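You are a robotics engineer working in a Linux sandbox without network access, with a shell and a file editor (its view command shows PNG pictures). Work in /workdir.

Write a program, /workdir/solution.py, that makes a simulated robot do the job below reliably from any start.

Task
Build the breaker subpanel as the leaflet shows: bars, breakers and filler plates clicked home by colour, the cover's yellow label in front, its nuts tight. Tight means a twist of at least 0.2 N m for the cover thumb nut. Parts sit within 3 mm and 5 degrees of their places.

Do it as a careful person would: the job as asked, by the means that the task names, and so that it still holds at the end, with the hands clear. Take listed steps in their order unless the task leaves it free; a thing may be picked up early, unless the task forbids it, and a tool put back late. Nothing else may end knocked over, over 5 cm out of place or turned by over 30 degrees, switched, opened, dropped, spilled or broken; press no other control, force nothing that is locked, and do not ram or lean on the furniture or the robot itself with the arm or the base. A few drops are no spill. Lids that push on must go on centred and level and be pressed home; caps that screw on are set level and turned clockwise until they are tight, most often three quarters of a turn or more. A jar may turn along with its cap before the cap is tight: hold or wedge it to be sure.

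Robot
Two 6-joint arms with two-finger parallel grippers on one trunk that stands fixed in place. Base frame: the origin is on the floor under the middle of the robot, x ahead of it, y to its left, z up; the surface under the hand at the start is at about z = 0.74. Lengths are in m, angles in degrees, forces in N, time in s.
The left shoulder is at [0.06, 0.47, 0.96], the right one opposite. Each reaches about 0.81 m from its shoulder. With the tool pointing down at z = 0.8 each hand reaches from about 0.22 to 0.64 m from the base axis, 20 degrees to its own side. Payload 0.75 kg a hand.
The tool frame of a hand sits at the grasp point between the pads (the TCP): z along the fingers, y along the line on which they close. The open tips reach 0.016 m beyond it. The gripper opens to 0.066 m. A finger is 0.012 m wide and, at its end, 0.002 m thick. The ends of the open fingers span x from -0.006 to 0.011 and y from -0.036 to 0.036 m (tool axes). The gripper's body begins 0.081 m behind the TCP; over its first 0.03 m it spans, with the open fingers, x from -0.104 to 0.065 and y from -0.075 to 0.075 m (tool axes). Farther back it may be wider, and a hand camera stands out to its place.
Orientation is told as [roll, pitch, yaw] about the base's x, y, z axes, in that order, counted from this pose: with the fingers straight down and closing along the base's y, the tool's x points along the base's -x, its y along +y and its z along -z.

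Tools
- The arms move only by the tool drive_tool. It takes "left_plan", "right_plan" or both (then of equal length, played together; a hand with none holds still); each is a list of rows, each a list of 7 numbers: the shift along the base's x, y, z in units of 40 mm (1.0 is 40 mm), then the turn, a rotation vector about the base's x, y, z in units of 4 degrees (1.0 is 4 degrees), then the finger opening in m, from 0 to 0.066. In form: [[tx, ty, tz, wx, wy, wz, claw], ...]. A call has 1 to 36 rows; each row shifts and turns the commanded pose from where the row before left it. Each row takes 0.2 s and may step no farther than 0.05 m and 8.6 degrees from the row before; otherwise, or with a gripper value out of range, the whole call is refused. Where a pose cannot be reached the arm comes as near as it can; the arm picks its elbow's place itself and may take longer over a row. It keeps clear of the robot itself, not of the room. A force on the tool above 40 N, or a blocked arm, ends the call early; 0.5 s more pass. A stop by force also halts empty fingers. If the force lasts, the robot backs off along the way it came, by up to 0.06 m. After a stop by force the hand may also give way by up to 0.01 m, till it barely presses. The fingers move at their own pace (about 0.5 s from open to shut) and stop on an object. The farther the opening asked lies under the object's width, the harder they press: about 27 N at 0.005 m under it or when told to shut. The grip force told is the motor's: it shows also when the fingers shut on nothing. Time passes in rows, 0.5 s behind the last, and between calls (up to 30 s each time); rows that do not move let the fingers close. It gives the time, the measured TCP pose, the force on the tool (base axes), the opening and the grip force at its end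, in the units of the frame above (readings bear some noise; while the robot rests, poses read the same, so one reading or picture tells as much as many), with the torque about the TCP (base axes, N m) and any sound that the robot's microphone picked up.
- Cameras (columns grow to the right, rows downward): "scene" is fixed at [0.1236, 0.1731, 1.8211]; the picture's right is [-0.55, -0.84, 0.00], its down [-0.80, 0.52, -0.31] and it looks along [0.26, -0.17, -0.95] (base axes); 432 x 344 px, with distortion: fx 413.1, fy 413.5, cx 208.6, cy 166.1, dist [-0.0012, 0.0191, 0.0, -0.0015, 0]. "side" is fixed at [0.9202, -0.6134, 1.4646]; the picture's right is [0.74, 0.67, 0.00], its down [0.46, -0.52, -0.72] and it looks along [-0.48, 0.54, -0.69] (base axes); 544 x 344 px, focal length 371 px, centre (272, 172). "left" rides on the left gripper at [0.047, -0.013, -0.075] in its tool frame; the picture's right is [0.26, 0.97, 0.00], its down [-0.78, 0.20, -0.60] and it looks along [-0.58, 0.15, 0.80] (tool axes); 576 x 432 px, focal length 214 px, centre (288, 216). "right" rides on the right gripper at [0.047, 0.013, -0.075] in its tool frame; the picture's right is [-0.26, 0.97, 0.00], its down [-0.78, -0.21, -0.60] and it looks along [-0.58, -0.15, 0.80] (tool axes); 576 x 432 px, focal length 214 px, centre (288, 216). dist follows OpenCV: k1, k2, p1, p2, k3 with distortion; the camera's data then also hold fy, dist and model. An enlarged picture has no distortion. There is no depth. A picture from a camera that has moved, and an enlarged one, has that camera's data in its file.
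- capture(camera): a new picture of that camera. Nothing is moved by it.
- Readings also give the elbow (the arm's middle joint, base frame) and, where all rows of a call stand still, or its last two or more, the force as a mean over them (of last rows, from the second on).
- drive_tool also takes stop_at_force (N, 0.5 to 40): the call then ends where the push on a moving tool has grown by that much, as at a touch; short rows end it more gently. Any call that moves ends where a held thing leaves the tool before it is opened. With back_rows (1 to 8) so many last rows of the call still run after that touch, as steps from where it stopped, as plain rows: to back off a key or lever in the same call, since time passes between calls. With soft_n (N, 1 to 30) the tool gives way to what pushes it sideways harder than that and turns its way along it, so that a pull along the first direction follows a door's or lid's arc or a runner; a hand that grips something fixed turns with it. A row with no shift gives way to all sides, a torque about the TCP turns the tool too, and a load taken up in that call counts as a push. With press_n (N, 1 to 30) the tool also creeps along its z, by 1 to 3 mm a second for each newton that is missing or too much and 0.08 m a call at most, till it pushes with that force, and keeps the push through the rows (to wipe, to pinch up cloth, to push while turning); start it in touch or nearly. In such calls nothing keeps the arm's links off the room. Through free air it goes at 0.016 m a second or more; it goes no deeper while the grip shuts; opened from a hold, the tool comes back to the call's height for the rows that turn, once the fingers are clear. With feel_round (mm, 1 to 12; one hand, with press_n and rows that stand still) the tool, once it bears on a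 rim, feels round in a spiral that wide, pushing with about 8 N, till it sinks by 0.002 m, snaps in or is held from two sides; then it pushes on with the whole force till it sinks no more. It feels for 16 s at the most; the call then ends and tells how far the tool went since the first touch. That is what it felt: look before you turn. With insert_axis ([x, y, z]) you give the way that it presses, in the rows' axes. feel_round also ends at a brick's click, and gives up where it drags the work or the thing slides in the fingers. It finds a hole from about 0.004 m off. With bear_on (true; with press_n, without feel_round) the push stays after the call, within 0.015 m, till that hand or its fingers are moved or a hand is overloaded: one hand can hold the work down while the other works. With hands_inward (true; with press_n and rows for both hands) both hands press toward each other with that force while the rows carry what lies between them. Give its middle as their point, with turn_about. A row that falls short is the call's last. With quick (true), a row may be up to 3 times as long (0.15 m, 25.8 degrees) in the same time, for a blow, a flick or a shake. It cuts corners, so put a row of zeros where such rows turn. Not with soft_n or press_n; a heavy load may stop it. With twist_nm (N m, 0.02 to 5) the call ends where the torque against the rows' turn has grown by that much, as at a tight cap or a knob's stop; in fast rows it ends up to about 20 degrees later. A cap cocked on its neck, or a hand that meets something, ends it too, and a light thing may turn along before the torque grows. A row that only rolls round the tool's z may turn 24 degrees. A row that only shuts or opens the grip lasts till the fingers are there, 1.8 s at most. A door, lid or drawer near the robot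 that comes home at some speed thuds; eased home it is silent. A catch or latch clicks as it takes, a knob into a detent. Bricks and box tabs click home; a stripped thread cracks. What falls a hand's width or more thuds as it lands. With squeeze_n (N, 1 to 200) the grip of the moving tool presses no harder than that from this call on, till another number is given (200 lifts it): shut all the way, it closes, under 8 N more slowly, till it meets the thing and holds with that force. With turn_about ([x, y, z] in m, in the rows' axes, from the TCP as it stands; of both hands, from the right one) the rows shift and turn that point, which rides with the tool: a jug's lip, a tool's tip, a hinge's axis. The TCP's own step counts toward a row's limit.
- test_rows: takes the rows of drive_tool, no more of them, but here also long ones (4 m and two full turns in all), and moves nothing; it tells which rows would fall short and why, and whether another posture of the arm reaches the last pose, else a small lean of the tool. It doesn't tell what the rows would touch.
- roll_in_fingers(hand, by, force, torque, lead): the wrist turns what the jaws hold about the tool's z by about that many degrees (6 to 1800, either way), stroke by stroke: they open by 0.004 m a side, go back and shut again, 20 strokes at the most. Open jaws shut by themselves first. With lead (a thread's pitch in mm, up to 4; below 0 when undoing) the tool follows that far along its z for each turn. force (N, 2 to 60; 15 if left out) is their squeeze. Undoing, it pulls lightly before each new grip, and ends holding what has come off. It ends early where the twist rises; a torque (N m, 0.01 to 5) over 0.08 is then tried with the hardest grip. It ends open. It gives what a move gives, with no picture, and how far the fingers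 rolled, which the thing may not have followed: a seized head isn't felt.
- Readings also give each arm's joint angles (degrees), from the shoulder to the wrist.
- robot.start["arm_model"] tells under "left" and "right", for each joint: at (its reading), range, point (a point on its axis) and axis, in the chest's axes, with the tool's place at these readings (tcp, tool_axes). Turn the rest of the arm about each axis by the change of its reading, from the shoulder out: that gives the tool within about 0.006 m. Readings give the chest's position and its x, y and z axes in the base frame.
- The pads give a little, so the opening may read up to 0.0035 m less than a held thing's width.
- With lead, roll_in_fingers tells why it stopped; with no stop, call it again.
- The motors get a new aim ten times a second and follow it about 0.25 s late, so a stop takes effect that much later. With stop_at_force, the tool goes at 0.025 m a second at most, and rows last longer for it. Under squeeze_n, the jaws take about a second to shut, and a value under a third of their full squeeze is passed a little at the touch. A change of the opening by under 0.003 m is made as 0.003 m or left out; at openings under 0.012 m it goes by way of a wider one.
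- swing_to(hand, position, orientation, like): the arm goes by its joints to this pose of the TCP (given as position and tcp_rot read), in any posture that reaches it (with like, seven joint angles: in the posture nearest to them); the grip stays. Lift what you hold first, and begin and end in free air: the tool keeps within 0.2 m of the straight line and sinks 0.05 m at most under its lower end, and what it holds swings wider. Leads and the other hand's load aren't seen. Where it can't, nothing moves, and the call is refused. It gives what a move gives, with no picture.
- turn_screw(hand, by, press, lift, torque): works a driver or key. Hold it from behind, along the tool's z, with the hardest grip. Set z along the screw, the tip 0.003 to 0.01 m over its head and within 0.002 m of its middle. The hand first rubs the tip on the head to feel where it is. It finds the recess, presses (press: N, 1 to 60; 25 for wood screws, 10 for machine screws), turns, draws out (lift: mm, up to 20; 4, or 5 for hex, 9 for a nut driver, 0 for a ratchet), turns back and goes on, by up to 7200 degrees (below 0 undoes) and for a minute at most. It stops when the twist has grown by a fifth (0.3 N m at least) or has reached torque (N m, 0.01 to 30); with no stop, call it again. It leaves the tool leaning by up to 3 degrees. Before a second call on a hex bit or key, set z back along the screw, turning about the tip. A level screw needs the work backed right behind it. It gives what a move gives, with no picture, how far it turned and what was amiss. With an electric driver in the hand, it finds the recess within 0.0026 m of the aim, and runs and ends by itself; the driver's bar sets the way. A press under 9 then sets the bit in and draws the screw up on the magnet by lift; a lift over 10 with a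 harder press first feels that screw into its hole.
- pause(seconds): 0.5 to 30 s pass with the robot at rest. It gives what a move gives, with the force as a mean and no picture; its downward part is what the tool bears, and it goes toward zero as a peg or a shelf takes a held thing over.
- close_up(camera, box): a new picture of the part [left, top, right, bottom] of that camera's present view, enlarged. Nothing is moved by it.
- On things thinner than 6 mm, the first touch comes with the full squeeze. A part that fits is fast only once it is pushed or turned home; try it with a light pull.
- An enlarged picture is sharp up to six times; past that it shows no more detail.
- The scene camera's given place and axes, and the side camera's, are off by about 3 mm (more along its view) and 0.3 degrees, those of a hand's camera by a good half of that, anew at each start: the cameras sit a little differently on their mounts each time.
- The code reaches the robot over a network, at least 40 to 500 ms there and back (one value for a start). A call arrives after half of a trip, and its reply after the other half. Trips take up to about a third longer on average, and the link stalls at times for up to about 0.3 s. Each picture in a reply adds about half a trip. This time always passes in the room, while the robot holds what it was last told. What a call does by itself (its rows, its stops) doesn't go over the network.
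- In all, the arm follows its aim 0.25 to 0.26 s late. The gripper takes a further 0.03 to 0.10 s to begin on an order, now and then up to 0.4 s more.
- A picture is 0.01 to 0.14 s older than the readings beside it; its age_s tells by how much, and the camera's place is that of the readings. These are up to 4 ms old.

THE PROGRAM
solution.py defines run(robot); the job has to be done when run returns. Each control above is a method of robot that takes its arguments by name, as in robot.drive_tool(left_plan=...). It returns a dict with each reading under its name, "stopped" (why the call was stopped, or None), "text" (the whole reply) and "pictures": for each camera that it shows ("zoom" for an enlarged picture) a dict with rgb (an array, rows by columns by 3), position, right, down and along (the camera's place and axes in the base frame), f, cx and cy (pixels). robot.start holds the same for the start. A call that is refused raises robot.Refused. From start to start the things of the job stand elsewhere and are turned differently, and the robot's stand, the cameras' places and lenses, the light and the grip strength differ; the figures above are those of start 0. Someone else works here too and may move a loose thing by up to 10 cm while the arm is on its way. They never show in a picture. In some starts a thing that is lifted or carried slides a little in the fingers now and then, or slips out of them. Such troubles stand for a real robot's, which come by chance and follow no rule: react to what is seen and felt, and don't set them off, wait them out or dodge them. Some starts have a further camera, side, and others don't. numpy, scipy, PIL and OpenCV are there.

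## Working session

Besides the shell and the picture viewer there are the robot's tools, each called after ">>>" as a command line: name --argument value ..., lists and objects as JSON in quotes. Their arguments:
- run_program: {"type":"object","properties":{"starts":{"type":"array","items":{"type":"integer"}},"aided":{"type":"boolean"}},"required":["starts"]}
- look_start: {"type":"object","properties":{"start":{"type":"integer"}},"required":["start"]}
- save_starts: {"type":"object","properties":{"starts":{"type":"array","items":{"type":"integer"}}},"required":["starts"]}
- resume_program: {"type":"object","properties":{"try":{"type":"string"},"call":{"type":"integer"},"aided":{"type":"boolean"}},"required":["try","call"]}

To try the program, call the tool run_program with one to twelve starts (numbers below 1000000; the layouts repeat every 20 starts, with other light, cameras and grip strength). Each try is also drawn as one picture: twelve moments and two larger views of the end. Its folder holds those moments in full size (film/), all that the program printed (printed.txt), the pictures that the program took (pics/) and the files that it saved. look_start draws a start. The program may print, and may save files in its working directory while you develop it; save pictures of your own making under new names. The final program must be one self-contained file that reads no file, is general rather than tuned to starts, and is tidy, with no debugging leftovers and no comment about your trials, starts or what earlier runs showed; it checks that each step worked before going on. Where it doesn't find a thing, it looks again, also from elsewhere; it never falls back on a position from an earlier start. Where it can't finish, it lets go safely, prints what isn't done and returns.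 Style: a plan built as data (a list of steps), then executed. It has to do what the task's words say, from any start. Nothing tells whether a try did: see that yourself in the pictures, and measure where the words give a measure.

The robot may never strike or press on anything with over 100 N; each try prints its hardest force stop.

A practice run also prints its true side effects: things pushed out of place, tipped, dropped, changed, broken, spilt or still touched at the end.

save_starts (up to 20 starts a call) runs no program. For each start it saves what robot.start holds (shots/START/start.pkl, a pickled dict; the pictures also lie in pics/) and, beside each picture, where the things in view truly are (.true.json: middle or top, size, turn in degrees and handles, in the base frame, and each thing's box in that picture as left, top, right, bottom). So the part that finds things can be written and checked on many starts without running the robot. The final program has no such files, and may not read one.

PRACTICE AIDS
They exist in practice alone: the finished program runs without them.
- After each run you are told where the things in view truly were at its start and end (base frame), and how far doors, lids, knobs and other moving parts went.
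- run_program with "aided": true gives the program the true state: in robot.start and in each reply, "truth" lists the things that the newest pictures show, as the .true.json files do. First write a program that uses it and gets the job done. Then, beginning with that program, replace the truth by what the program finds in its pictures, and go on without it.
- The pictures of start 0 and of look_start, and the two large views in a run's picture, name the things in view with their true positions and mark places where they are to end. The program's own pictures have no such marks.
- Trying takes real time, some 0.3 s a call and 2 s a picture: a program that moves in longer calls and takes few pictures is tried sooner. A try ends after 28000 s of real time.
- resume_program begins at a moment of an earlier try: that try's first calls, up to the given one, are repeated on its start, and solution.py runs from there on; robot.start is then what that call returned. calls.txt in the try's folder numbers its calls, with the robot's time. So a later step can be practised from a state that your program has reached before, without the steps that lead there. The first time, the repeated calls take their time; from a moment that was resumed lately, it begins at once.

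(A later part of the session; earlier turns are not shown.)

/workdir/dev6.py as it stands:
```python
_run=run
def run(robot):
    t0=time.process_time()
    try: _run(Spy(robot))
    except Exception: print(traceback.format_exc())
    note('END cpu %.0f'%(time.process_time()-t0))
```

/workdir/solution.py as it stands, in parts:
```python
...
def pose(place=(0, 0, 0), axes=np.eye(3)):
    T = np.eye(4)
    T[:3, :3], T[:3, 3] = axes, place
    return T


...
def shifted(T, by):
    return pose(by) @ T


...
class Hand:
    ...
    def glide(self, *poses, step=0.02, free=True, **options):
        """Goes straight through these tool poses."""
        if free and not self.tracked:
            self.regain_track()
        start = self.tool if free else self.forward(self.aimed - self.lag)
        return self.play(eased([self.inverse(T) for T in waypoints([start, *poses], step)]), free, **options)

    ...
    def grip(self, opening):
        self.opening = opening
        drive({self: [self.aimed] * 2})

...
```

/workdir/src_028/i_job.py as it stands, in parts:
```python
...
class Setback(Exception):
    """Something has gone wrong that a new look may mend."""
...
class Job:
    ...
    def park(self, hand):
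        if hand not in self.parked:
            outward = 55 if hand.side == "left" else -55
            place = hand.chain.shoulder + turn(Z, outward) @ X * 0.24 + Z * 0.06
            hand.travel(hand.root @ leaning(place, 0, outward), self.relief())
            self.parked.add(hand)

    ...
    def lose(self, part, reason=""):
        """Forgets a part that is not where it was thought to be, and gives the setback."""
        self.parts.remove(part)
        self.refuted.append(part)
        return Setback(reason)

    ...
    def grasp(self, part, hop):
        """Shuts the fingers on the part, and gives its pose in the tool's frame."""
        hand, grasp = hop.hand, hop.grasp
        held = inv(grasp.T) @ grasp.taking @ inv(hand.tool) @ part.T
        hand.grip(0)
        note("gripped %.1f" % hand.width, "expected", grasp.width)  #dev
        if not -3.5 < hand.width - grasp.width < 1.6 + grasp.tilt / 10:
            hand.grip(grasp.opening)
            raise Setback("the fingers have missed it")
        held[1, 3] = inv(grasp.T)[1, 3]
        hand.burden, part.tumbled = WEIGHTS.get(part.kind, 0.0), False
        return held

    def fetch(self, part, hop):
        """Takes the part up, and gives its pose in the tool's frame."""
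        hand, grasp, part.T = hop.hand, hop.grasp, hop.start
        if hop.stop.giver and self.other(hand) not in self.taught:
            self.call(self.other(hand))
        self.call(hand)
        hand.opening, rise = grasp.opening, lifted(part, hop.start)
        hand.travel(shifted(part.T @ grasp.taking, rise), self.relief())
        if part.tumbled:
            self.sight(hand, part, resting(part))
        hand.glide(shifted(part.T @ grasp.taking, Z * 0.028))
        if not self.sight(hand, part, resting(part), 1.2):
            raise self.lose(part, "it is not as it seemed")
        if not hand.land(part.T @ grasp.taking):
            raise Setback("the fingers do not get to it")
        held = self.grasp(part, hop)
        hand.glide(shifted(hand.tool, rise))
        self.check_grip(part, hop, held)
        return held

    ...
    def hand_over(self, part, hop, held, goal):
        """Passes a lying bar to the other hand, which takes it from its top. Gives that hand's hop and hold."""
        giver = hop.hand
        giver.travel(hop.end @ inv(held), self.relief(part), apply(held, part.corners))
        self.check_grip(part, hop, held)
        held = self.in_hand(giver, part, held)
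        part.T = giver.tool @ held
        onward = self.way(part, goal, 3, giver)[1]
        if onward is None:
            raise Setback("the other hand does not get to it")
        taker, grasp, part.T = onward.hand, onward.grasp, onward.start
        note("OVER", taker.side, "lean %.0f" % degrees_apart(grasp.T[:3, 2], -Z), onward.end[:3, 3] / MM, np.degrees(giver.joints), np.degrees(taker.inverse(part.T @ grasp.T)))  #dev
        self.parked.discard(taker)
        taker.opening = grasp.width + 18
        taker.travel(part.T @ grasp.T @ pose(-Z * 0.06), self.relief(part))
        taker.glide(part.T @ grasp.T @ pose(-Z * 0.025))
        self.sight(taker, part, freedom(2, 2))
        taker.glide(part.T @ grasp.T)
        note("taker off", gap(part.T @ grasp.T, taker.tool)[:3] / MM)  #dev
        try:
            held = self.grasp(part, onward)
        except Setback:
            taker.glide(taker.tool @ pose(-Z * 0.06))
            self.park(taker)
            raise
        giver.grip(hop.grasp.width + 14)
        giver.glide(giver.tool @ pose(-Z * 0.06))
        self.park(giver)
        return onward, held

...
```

```bash
cd /workdir; python3 - <<'E'
def sub(f,a,b):
    s=open(f).read();assert s.count(a)==1,(f,a,s.count(a));open(f,'w').write(s.replace(a,b))
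f='src/i_job.py'
sub(f,'''"""Shuts the fingers on the part, and gives its pose in the tool's frame."""''','''"""Shuts the fingers on the part, and gives its pose in the tool's frame, or None if they have missed it."""''')
sub(f,'''            hand.grip(grasp.opening)
            raise Setback("the fingers have missed it")
''','''            hand.grip(grasp.opening)
            return None
''')
sub(f,'''        held = self.grasp(part, hop)
        hand.glide(shifted(hand.tool, rise))''','''        held = self.grasp(part, hop)
        if held is None:
            raise self.lose(part, "the fingers have missed it")
        hand.glide(shifted(hand.tool, rise))''')
sub(f,'''        try:
            held = self.grasp(part, onward)
        except Setback:
            taker.glide(taker.tool @ pose(-Z * 0.06))
            self.park(taker)
            raise
''','''        held = self.grasp(part, onward)
        if held is None:
            taker.glide(taker.tool @ pose(-Z * 0.06))
            self.park(taker)
            raise Setback("the other hand has missed it")
''')
E
python3 build.py dev6.py; rm -r src_028; cp -r src src_028; python3 -c "import ast;ast.parse(open('solution.py').read())"
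```

```text
2051 lines
```

>>> run_program --starts '[220,223,224,231,233,236,237,238,225,235,239,221]'

```text
start 220: the program ran to its end; ended at 2349 s after 1222 calls; force stops 0; side effects: none; picture: runs/028_start220/film.png
truly, at the start (base frame, m): panel cover middle [0.485, -0.315, 0.773], turned -90.0 degrees; twenty amp breaker middle [0.448, 0.25, 0.786], turned -90.0 degrees; twenty amp breaker middle [0.56, 0.31, 0.786], turned -90.0 degrees; thirty amp breaker middle [0.336, 0.37, 0.786], turned -90.0 degrees; fifteen amp breaker middle [0.56, 0.19, 0.786], turned -90.0 degrees; fifteen amp breaker middle [0.56, 0.37, 0.786], turned -90.0 degrees; twenty amp breaker middle [0.345, 0.318, 0.764], turned 35.0 degrees; fifteen amp breaker middle [0.448, 0.31, 0.786], turned -90.0 degrees; thirty amp breaker middle [0.56, 0.25, 0.786], turned -90.0 degrees; twenty amp breaker middle [0.448, 0.37, 0.786], turned -90.0 degrees; fifteen amp breaker middle [0.448, 0.19, 0.786], turned -90.0 degrees; main breaker middle [0.328, 0.214, 0.778], turned 38.0 degrees; neutral bar middle [0.32, 0.105, 0.76], turned 0.0 degrees; ground bar middle [0.326, -0.021, 0.758], turned 27.0 degrees; cover thumb nut middle [0.317, -0.155, 0.759], turned -90.0 degrees; cover thumb nut middle [0.317, -0.213, 0.759], turned -90.0 degrees
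truly, at the end (base frame, m): panel cover middle [0.489, 0.006, 0.815], turned -90.0 degrees; twenty amp breaker middle [0.448, 0.058, 0.799], turned -90.0 degrees; twenty amp breaker middle [0.534, 0.032, 0.799], turned -90.0 degrees; thirty amp breaker middle [0.533, -0.021, 0.799], turned 90.0 degrees; fifteen amp breaker middle [0.448, 0.032, 0.799], turned -90.0 degrees; fifteen amp breaker middle [0.448, 0.085, 0.799], turned -90.0 degrees; twenty amp breaker middle [0.447, -0.02, 0.799], turned -91.0 degrees; fifteen amp breaker middle [0.447, -0.046, 0.799], turned 90.0 degrees; thirty amp breaker middle [0.448, 0.006, 0.799], turned -90.0 degrees; twenty amp breaker middle [0.534, 0.005, 0.799], turned 90.0 degrees; fifteen amp breaker middle [0.533, -0.047, 0.799], turned 89.0 degrees; main breaker middle [0.534, 0.071, 0.799], turned 90.0 degrees; cover thumb nut middle [0.403, 0.14, 0.815], turned -76.0 degrees; cover thumb nut middle [0.401, -0.128, 0.815], turned -106.0 degrees; cover thumb nut middle [0.579, -0.129, 0.815], turned -143.0 degrees; cover thumb nut middle [0.581, 0.139, 0.815], turned 23.0 degrees
green bar: it has slipped out
silver nut: it does not go in
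silver nut: it does not go in
silver nut: it does not go in
silver nut: it does not go in
silver nut: it does not go in

start 223: the program ran to its end; ended at 2368 s after 1274 calls; force stops 0; side effects: none; picture: runs/028_start223/film.png
truly, at the start (base frame, m): panel cover middle [0.535, -0.315, 0.773], turned -90.0 degrees; twenty amp breaker middle [0.498, 0.25, 0.786], turned -90.0 degrees; twenty amp breaker middle [0.61, 0.31, 0.786], turned -90.0 degrees; thirty amp breaker middle [0.386, 0.37, 0.786], turned -90.0 degrees; fifteen amp breaker middle [0.61, 0.19, 0.786], turned -90.0 degrees; fifteen amp breaker middle [0.61, 0.37, 0.786], turned -90.0 degrees; twenty amp breaker middle [0.386, 0.31, 0.786], turned -90.0 degrees; fifteen amp breaker middle [0.498, 0.31, 0.786], turned -90.0 degrees; thirty amp breaker middle [0.61, 0.25, 0.786], turned -90.0 degrees; twenty amp breaker middle [0.498, 0.37, 0.786], turned -90.0 degrees; fifteen amp breaker middle [0.498, 0.19, 0.786], turned -90.0 degrees; main breaker middle [0.386, 0.232, 0.786], turned -90.0 degrees; neutral bar middle [0.37, 0.105, 0.76], turned 0.0 degrees; ground bar middle [0.37, -0.04, 0.76], turned 0.0 degrees; cover thumb nut middle [0.367, -0.155, 0.759], turned -90.0 degrees; cover thumb nut middle [0.367, -0.213, 0.759], turned -90.0 degrees
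truly, at the end (base frame, m): panel cover middle [0.542, 0.005, 0.815], turned -90.0 degrees; twenty amp breaker middle [0.586, 0.004, 0.799], turned -89.0 degrees; twenty amp breaker middle [0.5, 0.057, 0.799], turned -90.0 degrees; thirty amp breaker middle [0.5, 0.004, 0.799], turned 90.0 degrees; fifteen amp breaker middle [0.5, 0.03, 0.799], turned -90.0 degrees; fifteen amp breaker middle [0.5, 0.083, 0.799], turned -90.0 degrees; twenty amp breaker middle [0.586, 0.03, 0.799], turned 91.0 degrees; fifteen amp breaker middle [0.5, -0.048, 0.799], turned 89.0 degrees; thirty amp breaker middle [0.586, -0.022, 0.799], turned -91.0 degrees; twenty amp breaker middle [0.5, -0.022, 0.799], turned 90.0 degrees; fifteen amp breaker middle [0.586, -0.048, 0.799], turned -92.0 degrees; main breaker middle [0.586, 0.07, 0.799], turned 91.0 degrees; ground bar middle [0.543, -0.117, 0.786], turned -90.0 degrees; cover thumb nut middle [0.454, -0.13, 0.815], turned -142.0 degrees; cover thumb nut middle [0.454, 0.138, 0.815], turned 32.0 degrees; cover thumb nut middle [0.632, -0.13, 0.815], turned -112.0 degrees
green bar: it is not as it seemed
silver nut: it does not go in
silver nut: it does not go in
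silver nut: it does not go in
silver nut: it does not go in
silver nut: the fingers do not get to it

start 224: the program ran to its end; ended at 2574 s after 1305 calls; force stops 0; side effects: none; picture: runs/028_start224/film.png
truly, at the start (base frame, m): panel cover middle [0.485, -0.365, 0.773], turned -90.0 degrees; twenty amp breaker middle [0.448, 0.2, 0.786], turned -90.0 degrees; twenty amp breaker middle [0.56, 0.26, 0.786], turned -90.0 degrees; thirty amp breaker middle [0.336, 0.32, 0.786], turned -90.0 degrees; fifteen amp breaker middle [0.56, 0.14, 0.786], turned -90.0 degrees; fifteen amp breaker middle [0.56, 0.32, 0.786], turned -90.0 degrees; twenty amp breaker middle [0.336, 0.26, 0.786], turned -90.0 degrees; fifteen amp breaker middle [0.448, 0.26, 0.786], turned -90.0 degrees; thirty amp breaker middle [0.542, 0.195, 0.764], turned 19.0 degrees; twenty amp breaker middle [0.448, 0.32, 0.786], turned -90.0 degrees; fifteen amp breaker middle [0.448, 0.14, 0.786], turned -90.0 degrees; main breaker middle [0.348, 0.198, 0.778], turned 34.0 degrees; neutral bar middle [0.32, 0.055, 0.76], turned 0.0 degrees; ground bar middle [0.32, -0.09, 0.76], turned 0.0 degrees; cover thumb nut middle [0.317, -0.205, 0.759], turned -90.0 degrees; cover thumb nut middle [0.317, -0.263, 0.759], turned -90.0 degrees
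truly, at the end (base frame, m): panel cover middle [0.489, -0.042, 0.815], turned -90.0 degrees; twenty amp breaker middle [0.532, -0.043, 0.799], turned 90.0 degrees; twenty amp breaker middle [0.446, 0.009, 0.799], turned -89.0 degrees; thirty amp breaker middle [0.532, -0.069, 0.799], turned 89.0 degrees; fifteen amp breaker middle [0.446, -0.018, 0.799], turned -90.0 degrees; fifteen amp breaker middle [0.445, 0.035, 0.799], turned -89.0 degrees; twenty amp breaker middle [0.532, -0.017, 0.799], turned 92.0 degrees; fifteen amp breaker middle [0.446, -0.096, 0.799], turned 90.0 degrees; thirty amp breaker middle [0.446, -0.044, 0.799], turned -89.0 degrees; twenty amp breaker middle [0.446, -0.07, 0.799], turned 90.0 degrees; fifteen amp breaker middle [0.532, -0.095, 0.799], turned 90.0 degrees; main breaker middle [0.531, 0.022, 0.799], turned 90.0 degrees; cover thumb nut middle [0.399, 0.09, 0.815], turned 179.0 degrees; cover thumb nut middle [0.579, -0.177, 0.815], turned -177.0 degrees; cover thumb nut middle [0.401, -0.178, 0.815], turned -91.0 degrees; cover thumb nut middle [0.577, 0.091, 0.815], turned -5.0 degrees
silver nut: it does not go in
silver nut: it does not go in
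silver nut: it does not go in
silver nut: it does not go in
silver nut: it does not go in

start 231: the program ran to its end; ended at 3156 s after 1493 calls; force stops 0; side effects: none; picture: runs/028_start231/film.png
truly, at the start (base frame, m): panel cover middle [0.535, -0.315, 0.773], turned -90.0 degrees; twenty amp breaker middle [0.498, 0.25, 0.786], turned -90.0 degrees; twenty amp breaker middle [0.61, 0.31, 0.786], turned -90.0 degrees; thirty amp breaker middle [0.386, 0.37, 0.786], turned -90.0 degrees; fifteen amp breaker middle [0.61, 0.19, 0.786], turned -90.0 degrees; fifteen amp breaker middle [0.61, 0.37, 0.786], turned -90.0 degrees; twenty amp breaker middle [0.386, 0.31, 0.786], turned -90.0 degrees; fifteen amp breaker middle [0.498, 0.31, 0.786], turned -90.0 degrees; thirty amp breaker middle [0.61, 0.25, 0.786], turned -90.0 degrees; twenty amp breaker middle [0.498, 0.37, 0.786], turned -90.0 degrees; fifteen amp breaker middle [0.498, 0.19, 0.786], turned -90.0 degrees; main breaker middle [0.386, 0.232, 0.786], turned -90.0 degrees; neutral bar middle [0.37, 0.105, 0.76], turned 0.0 degrees; ground bar middle [0.37, -0.04, 0.76], turned 0.0 degrees; cover thumb nut middle [0.367, -0.155, 0.759], turned -90.0 degrees; cover thumb nut middle [0.365, -0.201, 0.759], turned 10.0 degrees
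truly, at the end (base frame, m): panel cover middle [0.541, 0.005, 0.815], turned -90.0 degrees; twenty amp breaker middle [0.585, 0.004, 0.799], turned -89.0 degrees; twenty amp breaker middle [0.499, 0.057, 0.799], turned -90.0 degrees; thirty amp breaker middle [0.499, 0.005, 0.799], turned 90.0 degrees; fifteen amp breaker middle [0.499, 0.031, 0.799], turned -91.0 degrees; fifteen amp breaker middle [0.5, 0.083, 0.799], turned -91.0 degrees; twenty amp breaker middle [0.585, 0.03, 0.799], turned 90.0 degrees; fifteen amp breaker middle [0.499, -0.048, 0.799], turned 90.0 degrees; thirty amp breaker middle [0.585, -0.022, 0.799], turned -91.0 degrees; twenty amp breaker middle [0.499, -0.021, 0.799], turned 89.0 degrees; fifteen amp breaker middle [0.585, -0.048, 0.799], turned 90.0 degrees; main breaker middle [0.586, 0.07, 0.799], turned 90.0 degrees; cover thumb nut middle [0.452, -0.129, 0.815], turned -158.0 degrees; cover thumb nut middle [0.454, 0.139, 0.815], turned 125.0 degrees; cover thumb nut middle [0.63, -0.13, 0.815], turned -62.0 degrees; cover thumb nut middle [0.632, 0.138, 0.815], turned -106.0 degrees
steel cover: it has slipped out
silver nut: it does not go in
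silver nut: it has slipped out
silver nut: it does not go in
silver nut: it does not go in
silver nut: it does not go in
silver nut: it does not go in
silver nut: it does not go in
silver nut: it does not go in
silver nut: it does not go in

start 233: the program ran to its end; ended at 2675 s after 1346 calls; force stops 0; side effects: none; picture: runs/028_start233/film.png
truly, at the start (base frame, m): panel cover middle [0.535, -0.315, 0.773], turned -90.0 degrees; twenty amp breaker middle [0.498, 0.25, 0.786], turned -90.0 degrees; twenty amp breaker middle [0.61, 0.31, 0.786], turned -90.0 degrees; thirty amp breaker middle [0.386, 0.37, 0.786], turned -90.0 degrees; fifteen amp breaker middle [0.602, 0.197, 0.764], turned 71.0 degrees; fifteen amp breaker middle [0.61, 0.37, 0.786], turned -90.0 degrees; twenty amp breaker middle [0.386, 0.31, 0.786], turned -90.0 degrees; fifteen amp breaker middle [0.498, 0.31, 0.786], turned -90.0 degrees; thirty amp breaker middle [0.61, 0.25, 0.786], turned -90.0 degrees; twenty amp breaker middle [0.498, 0.37, 0.786], turned -90.0 degrees; fifteen amp breaker middle [0.498, 0.19, 0.786], turned -90.0 degrees; main breaker middle [0.386, 0.232, 0.786], turned -90.0 degrees; neutral bar middle [0.368, 0.119, 0.758], turned 161.0 degrees; ground bar middle [0.37, -0.04, 0.76], turned 0.0 degrees; cover thumb nut middle [0.367, -0.155, 0.759], turned -90.0 degrees; cover thumb nut middle [0.367, -0.213, 0.759], turned -90.0 degrees
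truly, at the end (base frame, m): panel cover middle [0.541, 0.006, 0.815], turned -90.0 degrees; twenty amp breaker middle [0.585, 0.006, 0.799], turned 89.0 degrees; twenty amp breaker middle [0.499, 0.058, 0.799], turned -90.0 degrees; thirty amp breaker middle [0.499, 0.006, 0.799], turned 90.0 degrees; fifteen amp breaker middle [0.499, -0.046, 0.799], turned -90.0 degrees; fifteen amp breaker middle [0.499, 0.085, 0.799], turned -90.0 degrees; twenty amp breaker middle [0.585, 0.032, 0.799], turned 90.0 degrees; fifteen amp breaker middle [0.499, 0.032, 0.799], turned -90.0 degrees; thirty amp breaker middle [0.585, -0.021, 0.799], turned -92.0 degrees; twenty amp breaker middle [0.499, -0.02, 0.799], turned 89.0 degrees; fifteen amp breaker middle [0.585, -0.047, 0.799], turned 89.0 degrees; main breaker middle [0.585, 0.071, 0.799], turned 90.0 degrees; cover thumb nut middle [0.452, -0.128, 0.815], turned -128.0 degrees; cover thumb nut middle [0.453, 0.14, 0.815], turned -30.0 degrees; cover thumb nut middle [0.63, -0.129, 0.815], turned -148.0 degrees; cover thumb nut middle [0.631, 0.139, 0.815], turned -62.0 degrees
red breaker: it has slipped out
silver nut: it does not go in
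silver nut: it does not go in
silver nut: it does not go in
silver nut: it does not go in

start 236: the program ran to its end; ended at 2141 s after 1144 calls; force stops 0; side effects: none; picture: runs/028_start236/film.png
truly, at the start (base frame, m): panel cover middle [0.485, -0.315, 0.773], turned -90.0 degrees; twenty amp breaker middle [0.448, 0.25, 0.786], turned -90.0 degrees; twenty amp breaker middle [0.56, 0.31, 0.786], turned -90.0 degrees; thirty amp breaker middle [0.336, 0.37, 0.786], turned -90.0 degrees; fifteen amp breaker middle [0.56, 0.19, 0.786], turned -90.0 degrees; fifteen amp breaker middle [0.56, 0.37, 0.786], turned -90.0 degrees; twenty amp breaker middle [0.336, 0.31, 0.786], turned -90.0 degrees; fifteen amp breaker middle [0.448, 0.31, 0.786], turned -90.0 degrees; thirty amp breaker middle [0.56, 0.25, 0.786], turned -90.0 degrees; twenty amp breaker middle [0.448, 0.37, 0.786], turned -90.0 degrees; fifteen amp breaker middle [0.448, 0.19, 0.786], turned -90.0 degrees; main breaker middle [0.336, 0.232, 0.786], turned -90.0 degrees; neutral bar middle [0.32, 0.105, 0.76], turned 0.0 degrees; ground bar middle [0.32, -0.04, 0.76], turned 0.0 degrees; cover thumb nut middle [0.301, -0.144, 0.759], turned 142.0 degrees; cover thumb nut middle [0.317, -0.213, 0.759], turned -90.0 degrees
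truly, at the end (base frame, m): panel cover middle [0.488, 0.007, 0.815], turned -90.0 degrees; twenty amp breaker middle [0.446, 0.059, 0.799], turned -90.0 degrees; twenty amp breaker middle [0.532, 0.034, 0.799], turned -89.0 degrees; thirty amp breaker middle [0.532, -0.019, 0.799], turned 91.0 degrees; fifteen amp breaker middle [0.446, -0.045, 0.799], turned -89.0 degrees; fifteen amp breaker middle [0.445, 0.086, 0.799], turned -90.0 degrees; twenty amp breaker middle [0.446, -0.019, 0.799], turned 91.0 degrees; fifteen amp breaker middle [0.446, 0.033, 0.799], turned -90.0 degrees; thirty amp breaker middle [0.446, 0.007, 0.799], turned -90.0 degrees; twenty amp breaker middle [0.532, 0.007, 0.799], turned 92.0 degrees; fifteen amp breaker middle [0.532, -0.045, 0.799], turned 91.0 degrees; main breaker middle [0.532, 0.073, 0.799], turned 91.0 degrees; cover thumb nut middle [0.399, 0.141, 0.815], turned 176.0 degrees; cover thumb nut middle [0.401, -0.127, 0.815], turned -102.0 degrees; cover thumb nut middle [0.578, -0.126, 0.815], turned -73.0 degrees; cover thumb nut middle [0.577, 0.142, 0.815], turned -46.0 degrees
yellow main: it has slipped out
silver nut: it does not go in
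silver nut: it does not go in
silver nut: it does not take the twist

start 237: the program ran to its end; ended at 2411 s after 1081 calls; force stops 0; side effects: none; picture: runs/028_start237/film.png
truly, at the start (base frame, m): panel cover middle [0.485, -0.365, 0.773], turned -90.0 degrees; twenty amp breaker middle [0.448, 0.2, 0.786], turned -90.0 degrees; twenty amp breaker middle [0.56, 0.26, 0.786], turned -90.0 degrees; thirty amp breaker middle [0.336, 0.32, 0.786], turned -90.0 degrees; fifteen amp breaker middle [0.56, 0.14, 0.786], turned -90.0 degrees; fifteen amp breaker middle [0.56, 0.32, 0.786], turned -90.0 degrees; twenty amp breaker middle [0.336, 0.26, 0.786], turned -90.0 degrees; fifteen amp breaker middle [0.448, 0.26, 0.786], turned -90.0 degrees; thirty amp breaker middle [0.56, 0.2, 0.786], turned -90.0 degrees; twenty amp breaker middle [0.445, 0.313, 0.764], turned 19.0 degrees; fifteen amp breaker middle [0.448, 0.14, 0.786], turned -90.0 degrees; main breaker middle [0.336, 0.182, 0.786], turned -90.0 degrees; neutral bar middle [0.32, 0.055, 0.76], turned 0.0 degrees; ground bar middle [0.32, -0.09, 0.76], turned 0.0 degrees; cover thumb nut middle [0.317, -0.205, 0.759], turned -90.0 degrees; cover thumb nut middle [0.304, -0.262, 0.759], turned 19.0 degrees
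truly, at the end (base frame, m): panel cover middle [0.491, -0.046, 0.815], turned -90.0 degrees; twenty amp breaker middle [0.534, -0.045, 0.799], turned 91.0 degrees; twenty amp breaker middle [0.448, 0.007, 0.799], turned -89.0 degrees; thirty amp breaker middle [0.448, -0.046, 0.799], turned 91.0 degrees; fifteen amp breaker middle [0.448, -0.02, 0.799], turned -90.0 degrees; fifteen amp breaker middle [0.448, 0.033, 0.799], turned -89.0 degrees; twenty amp breaker middle [0.534, -0.019, 0.799], turned 91.0 degrees; fifteen amp breaker middle [0.449, -0.098, 0.799], turned 90.0 degrees; thirty amp breaker middle [0.535, -0.071, 0.799], turned 91.0 degrees; twenty amp breaker middle [0.449, -0.072, 0.799], turned -89.0 degrees; fifteen amp breaker middle [0.535, -0.098, 0.799], turned 91.0 degrees; main breaker middle [0.534, 0.02, 0.799], turned 91.0 degrees; neutral bar middle [0.491, 0.076, 0.786], turned 90.0 degrees; ground bar middle [0.492, -0.166, 0.786], turned -90.0 degrees; cover thumb nut middle [0.402, 0.088, 0.815], turned -177.0 degrees; cover thumb nut middle [0.581, -0.179, 0.815], turned -29.0 degrees
blue breaker: the fingers have missed it

start 238: the program ran to its end; ended at 2320 s after 1142 calls; force stops 0; side effects: none; picture: runs/028_start238/film.png
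truly, at the start (base frame, m): panel cover middle [0.485, -0.365, 0.773], turned -90.0 degrees; twenty amp breaker middle [0.448, 0.2, 0.786], turned -90.0 degrees; twenty amp breaker middle [0.56, 0.26, 0.786], turned -90.0 degrees; thirty amp breaker middle [0.336, 0.32, 0.786], turned -90.0 degrees; fifteen amp breaker middle [0.56, 0.14, 0.786], turned -90.0 degrees; fifteen amp breaker middle [0.568, 0.307, 0.764], turned 23.0 degrees; twenty amp breaker middle [0.348, 0.271, 0.786], turned -72.0 degrees; fifteen amp breaker middle [0.448, 0.26, 0.786], turned -90.0 degrees; thirty amp breaker middle [0.56, 0.2, 0.786], turned -90.0 degrees; twenty amp breaker middle [0.448, 0.32, 0.786], turned -90.0 degrees; fifteen amp breaker middle [0.448, 0.14, 0.786], turned -90.0 degrees; main breaker middle [0.323, 0.193, 0.778], turned 14.0 degrees; neutral bar middle [0.324, 0.082, 0.758], turned 27.0 degrees; ground bar middle [0.32, -0.09, 0.76], turned 0.0 degrees; cover thumb nut middle [0.334, -0.214, 0.759], turned -3.0 degrees; cover thumb nut middle [0.317, -0.263, 0.759], turned -90.0 degrees
truly, at the end (base frame, m): panel cover middle [0.491, -0.046, 0.815], turned -90.0 degrees; twenty amp breaker middle [0.535, -0.046, 0.799], turned 90.0 degrees; twenty amp breaker middle [0.449, 0.006, 0.799], turned -90.0 degrees; thirty amp breaker middle [0.449, -0.046, 0.799], turned 90.0 degrees; fifteen amp breaker middle [0.449, -0.02, 0.799], turned -90.0 degrees; fifteen amp breaker middle [0.449, -0.099, 0.799], turned 90.0 degrees; twenty amp breaker middle [0.535, -0.02, 0.799], turned 90.0 degrees; fifteen amp breaker middle [0.45, 0.032, 0.799], turned -90.0 degrees; thirty amp breaker middle [0.535, -0.073, 0.799], turned 89.0 degrees; twenty amp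 breaker middle [0.449, -0.072, 0.799], turned 89.0 degrees; fifteen amp breaker middle [0.535, -0.099, 0.799], turned 90.0 degrees; main breaker middle [0.536, 0.019, 0.799], turned 89.0 degrees; cover thumb nut middle [0.404, 0.088, 0.815], turned 91.0 degrees; cover thumb nut middle [0.581, -0.181, 0.815], turned -158.0 degrees; cover thumb nut middle [0.403, -0.18, 0.815], turned -87.0 degrees; cover thumb nut middle [0.582, 0.087, 0.815], turned -15.0 degrees
blue breaker: it has slipped out
silver nut: it does not go in
silver nut: the fingers do not get to it

start 225: the program ran to its end; ended at 3636 s after 1608 calls; force stops 0; side effects: none; picture: runs/028_start225/film.png
truly, at the start (base frame, m): panel cover middle [0.535, -0.365, 0.773], turned -90.0 degrees; twenty amp breaker middle [0.498, 0.2, 0.786], turned -90.0 degrees; twenty amp breaker middle [0.61, 0.26, 0.786], turned -90.0 degrees; thirty amp breaker middle [0.368, 0.329, 0.764], turned 78.0 degrees; fifteen amp breaker middle [0.61, 0.14, 0.786], turned -90.0 degrees; fifteen amp breaker middle [0.61, 0.32, 0.786], turned -90.0 degrees; twenty amp breaker middle [0.386, 0.26, 0.786], turned -90.0 degrees; fifteen amp breaker middle [0.498, 0.26, 0.786], turned -90.0 degrees; thirty amp breaker middle [0.61, 0.2, 0.786], turned -90.0 degrees; twenty amp breaker middle [0.498, 0.32, 0.786], turned -90.0 degrees; fifteen amp breaker middle [0.498, 0.14, 0.786], turned -90.0 degrees; main breaker middle [0.37, 0.191, 0.778], turned 38.0 degrees; neutral bar middle [0.354, 0.054, 0.758], turned 145.0 degrees; ground bar middle [0.385, -0.081, 0.758], turned 29.0 degrees; cover thumb nut middle [0.367, -0.205, 0.759], turned -90.0 degrees; cover thumb nut middle [0.367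, -0.263, 0.759], turned -90.0 degrees
truly, at the end (base frame, m): panel cover middle [0.539, -0.044, 0.815], turned -90.0 degrees; twenty amp breaker middle [0.583, -0.017, 0.799], turned -90.0 degrees; twenty amp breaker middle [0.497, 0.009, 0.799], turned -90.0 degrees; thirty amp breaker middle [0.497, -0.044, 0.799], turned 91.0 degrees; fifteen amp breaker middle [0.497, -0.017, 0.799], turned -89.0 degrees; fifteen amp breaker middle [0.497, 0.035, 0.799], turned -89.0 degrees; twenty amp breaker middle [0.583, -0.043, 0.799], turned 89.0 degrees; fifteen amp breaker middle [0.497, -0.096, 0.799], turned 89.0 degrees; thirty amp breaker middle [0.583, -0.069, 0.799], turned 89.0 degrees; twenty amp breaker middle [0.497, -0.07, 0.799], turned 90.0 degrees; fifteen amp breaker middle [0.583, -0.096, 0.799], turned 90.0 degrees; main breaker middle [0.583, 0.022, 0.799], turned 91.0 degrees; cover thumb nut middle [0.45, 0.09, 0.815], turned -142.0 degrees; cover thumb nut middle [0.629, -0.177, 0.815], turned 165.0 degrees; cover thumb nut middle [0.628, 0.091, 0.815], turned 55.0 degrees; cover thumb nut middle [0.451, -0.178, 0.815], turned -88.0 degrees
green breaker: it has slipped out
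silver nut: it has slipped out
silver nut: it does not go in
silver nut: it has slipped out
silver nut: it does not stand as it was put
silver nut: it has slipped out
silver nut: it does not go in
silver nut: it does not go in
silver nut: it does not go in
silver nut: it does not go in

start 235: the program ran to its end; ended at 2987 s after 1452 calls; force stops 0; side effects: none; picture: runs/028_start235/film.png
truly, at the start (base frame, m): panel cover middle [0.535, -0.215, 0.773], turned -90.0 degrees; twenty amp breaker middle [0.498, 0.35, 0.786], turned -90.0 degrees; twenty amp breaker middle [0.61, 0.41, 0.786], turned -90.0 degrees; thirty amp breaker middle [0.386, 0.47, 0.786], turned -90.0 degrees; fifteen amp breaker middle [0.61, 0.29, 0.786], turned -90.0 degrees; fifteen amp breaker middle [0.61, 0.47, 0.786], turned -90.0 degrees; twenty amp breaker middle [0.386, 0.41, 0.786], turned -90.0 degrees; fifteen amp breaker middle [0.498, 0.41, 0.786], turned -90.0 degrees; thirty amp breaker middle [0.61, 0.35, 0.786], turned -90.0 degrees; twenty amp breaker middle [0.498, 0.47, 0.786], turned -90.0 degrees; fifteen amp breaker middle [0.498, 0.29, 0.786], turned -90.0 degrees; main breaker middle [0.386, 0.332, 0.786], turned -90.0 degrees; neutral bar middle [0.354, 0.242, 0.758], turned -170.0 degrees; ground bar middle [0.37, 0.06, 0.76], turned 0.0 degrees; cover thumb nut middle [0.367, -0.055, 0.759], turned -90.0 degrees; cover thumb nut middle [0.367, -0.113, 0.759], turned -90.0 degrees
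truly, at the end (base frame, m): panel cover middle [0.539, 0.106, 0.815], turned -90.0 degrees; twenty amp breaker middle [0.583, 0.105, 0.799], turned 90.0 degrees; twenty amp breaker middle [0.583, 0.132, 0.799], turned -89.0 degrees; thirty amp breaker middle [0.497, 0.105, 0.799], turned -90.0 degrees; fifteen amp breaker middle [0.583, 0.053, 0.799], turned -89.0 degrees; fifteen amp breaker middle [0.497, 0.132, 0.799], turned -90.0 degrees; twenty amp breaker middle [0.497, 0.079, 0.799], turned -90.0 degrees; fifteen amp breaker middle [0.497, 0.184, 0.799], turned -90.0 degrees; thirty amp breaker middle [0.583, 0.079, 0.799], turned -90.0 degrees; twenty amp breaker middle [0.497, 0.158, 0.799], turned -90.0 degrees; fifteen amp breaker middle [0.497, 0.053, 0.799], turned -90.0 degrees; main breaker middle [0.583, 0.171, 0.799], turned 90.0 degrees; cover thumb nut middle [0.629, 0.239, 0.815], turned 29.0 degrees; cover thumb nut middle [0.451, -0.028, 0.815], turned -102.0 degrees; cover thumb nut middle [0.451, 0.24, 0.815], turned -119.0 degrees; cover thumb nut middle [0.629, -0.029, 0.815], turned -162.0 degrees
yellow main: it is not as it seemed
silver nut: it does not go in
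silver nut: it does not go in
silver nut: it does not go in
silver nut: it does not go in
silver nut: it does not go in
silver nut: it does not go in
silver nut: it does not go in

start 239: the program ran to its end; ended at 2815 s after 1501 calls; force stops 0; side effects: none; picture: runs/028_start239/film.png
truly, at the start (base frame, m): panel cover middle [0.585, -0.315, 0.773], turned -90.0 degrees; twenty amp breaker middle [0.548, 0.25, 0.786], turned -90.0 degrees; twenty amp breaker middle [0.66, 0.31, 0.786], turned -90.0 degrees; thirty amp breaker middle [0.436, 0.37, 0.786], turned -90.0 degrees; fifteen amp breaker middle [0.66, 0.19, 0.786], turned -90.0 degrees; fifteen amp breaker middle [0.66, 0.37, 0.786], turned -90.0 degrees; twenty amp breaker middle [0.436, 0.31, 0.786], turned -90.0 degrees; fifteen amp breaker middle [0.548, 0.31, 0.786], turned -90.0 degrees; thirty amp breaker middle [0.66, 0.25, 0.786], turned -90.0 degrees; twenty amp breaker middle [0.548, 0.37, 0.786], turned -90.0 degrees; fifteen amp breaker middle [0.527, 0.204, 0.764], turned 98.0 degrees; main breaker middle [0.413, 0.216, 0.778], turned 25.0 degrees; neutral bar middle [0.403, 0.11, 0.758], turned 40.0 degrees; ground bar middle [0.42, -0.04, 0.76], turned 0.0 degrees; cover thumb nut middle [0.4, -0.138, 0.759], turned -129.0 degrees; cover thumb nut middle [0.417, -0.213, 0.759], turned -90.0 degrees
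truly, at the end (base frame, m): panel cover middle [0.589, 0.004, 0.815], turned -90.0 degrees; twenty amp breaker middle [0.633, 0.005, 0.799], turned 88.0 degrees; twenty amp breaker middle [0.548, 0.058, 0.799], turned -90.0 degrees; thirty amp breaker middle [0.547, 0.005, 0.799], turned 90.0 degrees; fifteen amp breaker middle [0.633, -0.047, 0.799], turned -90.0 degrees; fifteen amp breaker middle [0.548, 0.084, 0.799], turned -90.0 degrees; twenty amp breaker middle [0.633, 0.031, 0.799], turned -92.0 degrees; fifteen amp breaker middle [0.547, 0.031, 0.799], turned -90.0 degrees; thirty amp breaker middle [0.633, -0.021, 0.799], turned -91.0 degrees; twenty amp breaker middle [0.547, -0.021, 0.799], turned -91.0 degrees; fifteen amp breaker middle [0.547, -0.047, 0.799], turned -90.0 degrees; main breaker middle [0.634, 0.07, 0.799], turned -90.0 degrees; cover thumb nut middle [0.501, -0.129, 0.815], turned -155.0 degrees; cover thumb nut middle [0.502, 0.139, 0.815], turned -59.0 degrees; cover thumb nut middle [0.679, -0.129, 0.815], turned 148.0 degrees; cover thumb nut middle [0.68, 0.139, 0.815], turned -69.0 degrees
red breaker: it does not click home
silver nut: it has slipped out
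silver nut: it does not go in
silver nut: it is not as it seemed

start 221: the program ran to its end; ended at 2646 s after 1355 calls; force stops 0; side effects: none; picture: runs/028_start221/film.png
truly, at the start (base frame, m): panel cover middle [0.585, -0.315, 0.773], turned -90.0 degrees; twenty amp breaker middle [0.548, 0.25, 0.786], turned -90.0 degrees; twenty amp breaker middle [0.66, 0.31, 0.786], turned -90.0 degrees; thirty amp breaker middle [0.436, 0.37, 0.786], turned -90.0 degrees; fifteen amp breaker middle [0.66, 0.19, 0.786], turned -90.0 degrees; fifteen amp breaker middle [0.66, 0.37, 0.786], turned -90.0 degrees; twenty amp breaker middle [0.429, 0.308, 0.764], turned 19.0 degrees; fifteen amp breaker middle [0.548, 0.31, 0.786], turned -90.0 degrees; thirty amp breaker middle [0.66, 0.25, 0.786], turned -90.0 degrees; twenty amp breaker middle [0.548, 0.37, 0.786], turned -90.0 degrees; fifteen amp breaker middle [0.548, 0.19, 0.786], turned -90.0 degrees; main breaker middle [0.436, 0.232, 0.786], turned -90.0 degrees; neutral bar middle [0.437, 0.1, 0.758], turned 27.0 degrees; ground bar middle [0.42, -0.04, 0.76], turned 0.0 degrees; cover thumb nut middle [0.417, -0.155, 0.759], turned -90.0 degrees; cover thumb nut middle [0.417, -0.213, 0.759], turned -90.0 degrees
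truly, at the end (base frame, m): panel cover middle [0.587, 0.004, 0.815], turned -90.0 degrees; twenty amp breaker middle [0.631, 0.03, 0.799], turned -89.0 degrees; twenty amp breaker middle [0.545, 0.057, 0.799], turned -89.0 degrees; thirty amp breaker middle [0.545, 0.004, 0.799], turned 91.0 degrees; fifteen amp breaker middle [0.545, 0.03, 0.799], turned -89.0 degrees; fifteen amp breaker middle [0.545, 0.083, 0.799], turned -89.0 degrees; twenty amp breaker middle [0.545, -0.022, 0.799], turned -89.0 degrees; fifteen amp breaker middle [0.545, -0.048, 0.799], turned 90.0 degrees; thirty amp breaker middle [0.631, -0.022, 0.799], turned -91.0 degrees; twenty amp breaker middle [0.631, 0.004, 0.799], turned -91.0 degrees; fifteen amp breaker middle [0.631, -0.048, 0.799], turned -91.0 degrees; main breaker middle [0.631, 0.07, 0.799], turned -90.0 degrees; cover thumb nut middle [0.499, 0.138, 0.815], turned -30.0 degrees; cover thumb nut middle [0.678, -0.13, 0.815], turned 3.0 degrees; cover thumb nut middle [0.5, -0.13, 0.815], turned 139.0 degrees; cover thumb nut middle [0.677, 0.138, 0.815], turned -149.0 degrees
white bar: it has slipped out
red breaker: it has slipped out
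silver nut: it does not go in
silver nut: it has slipped out
```

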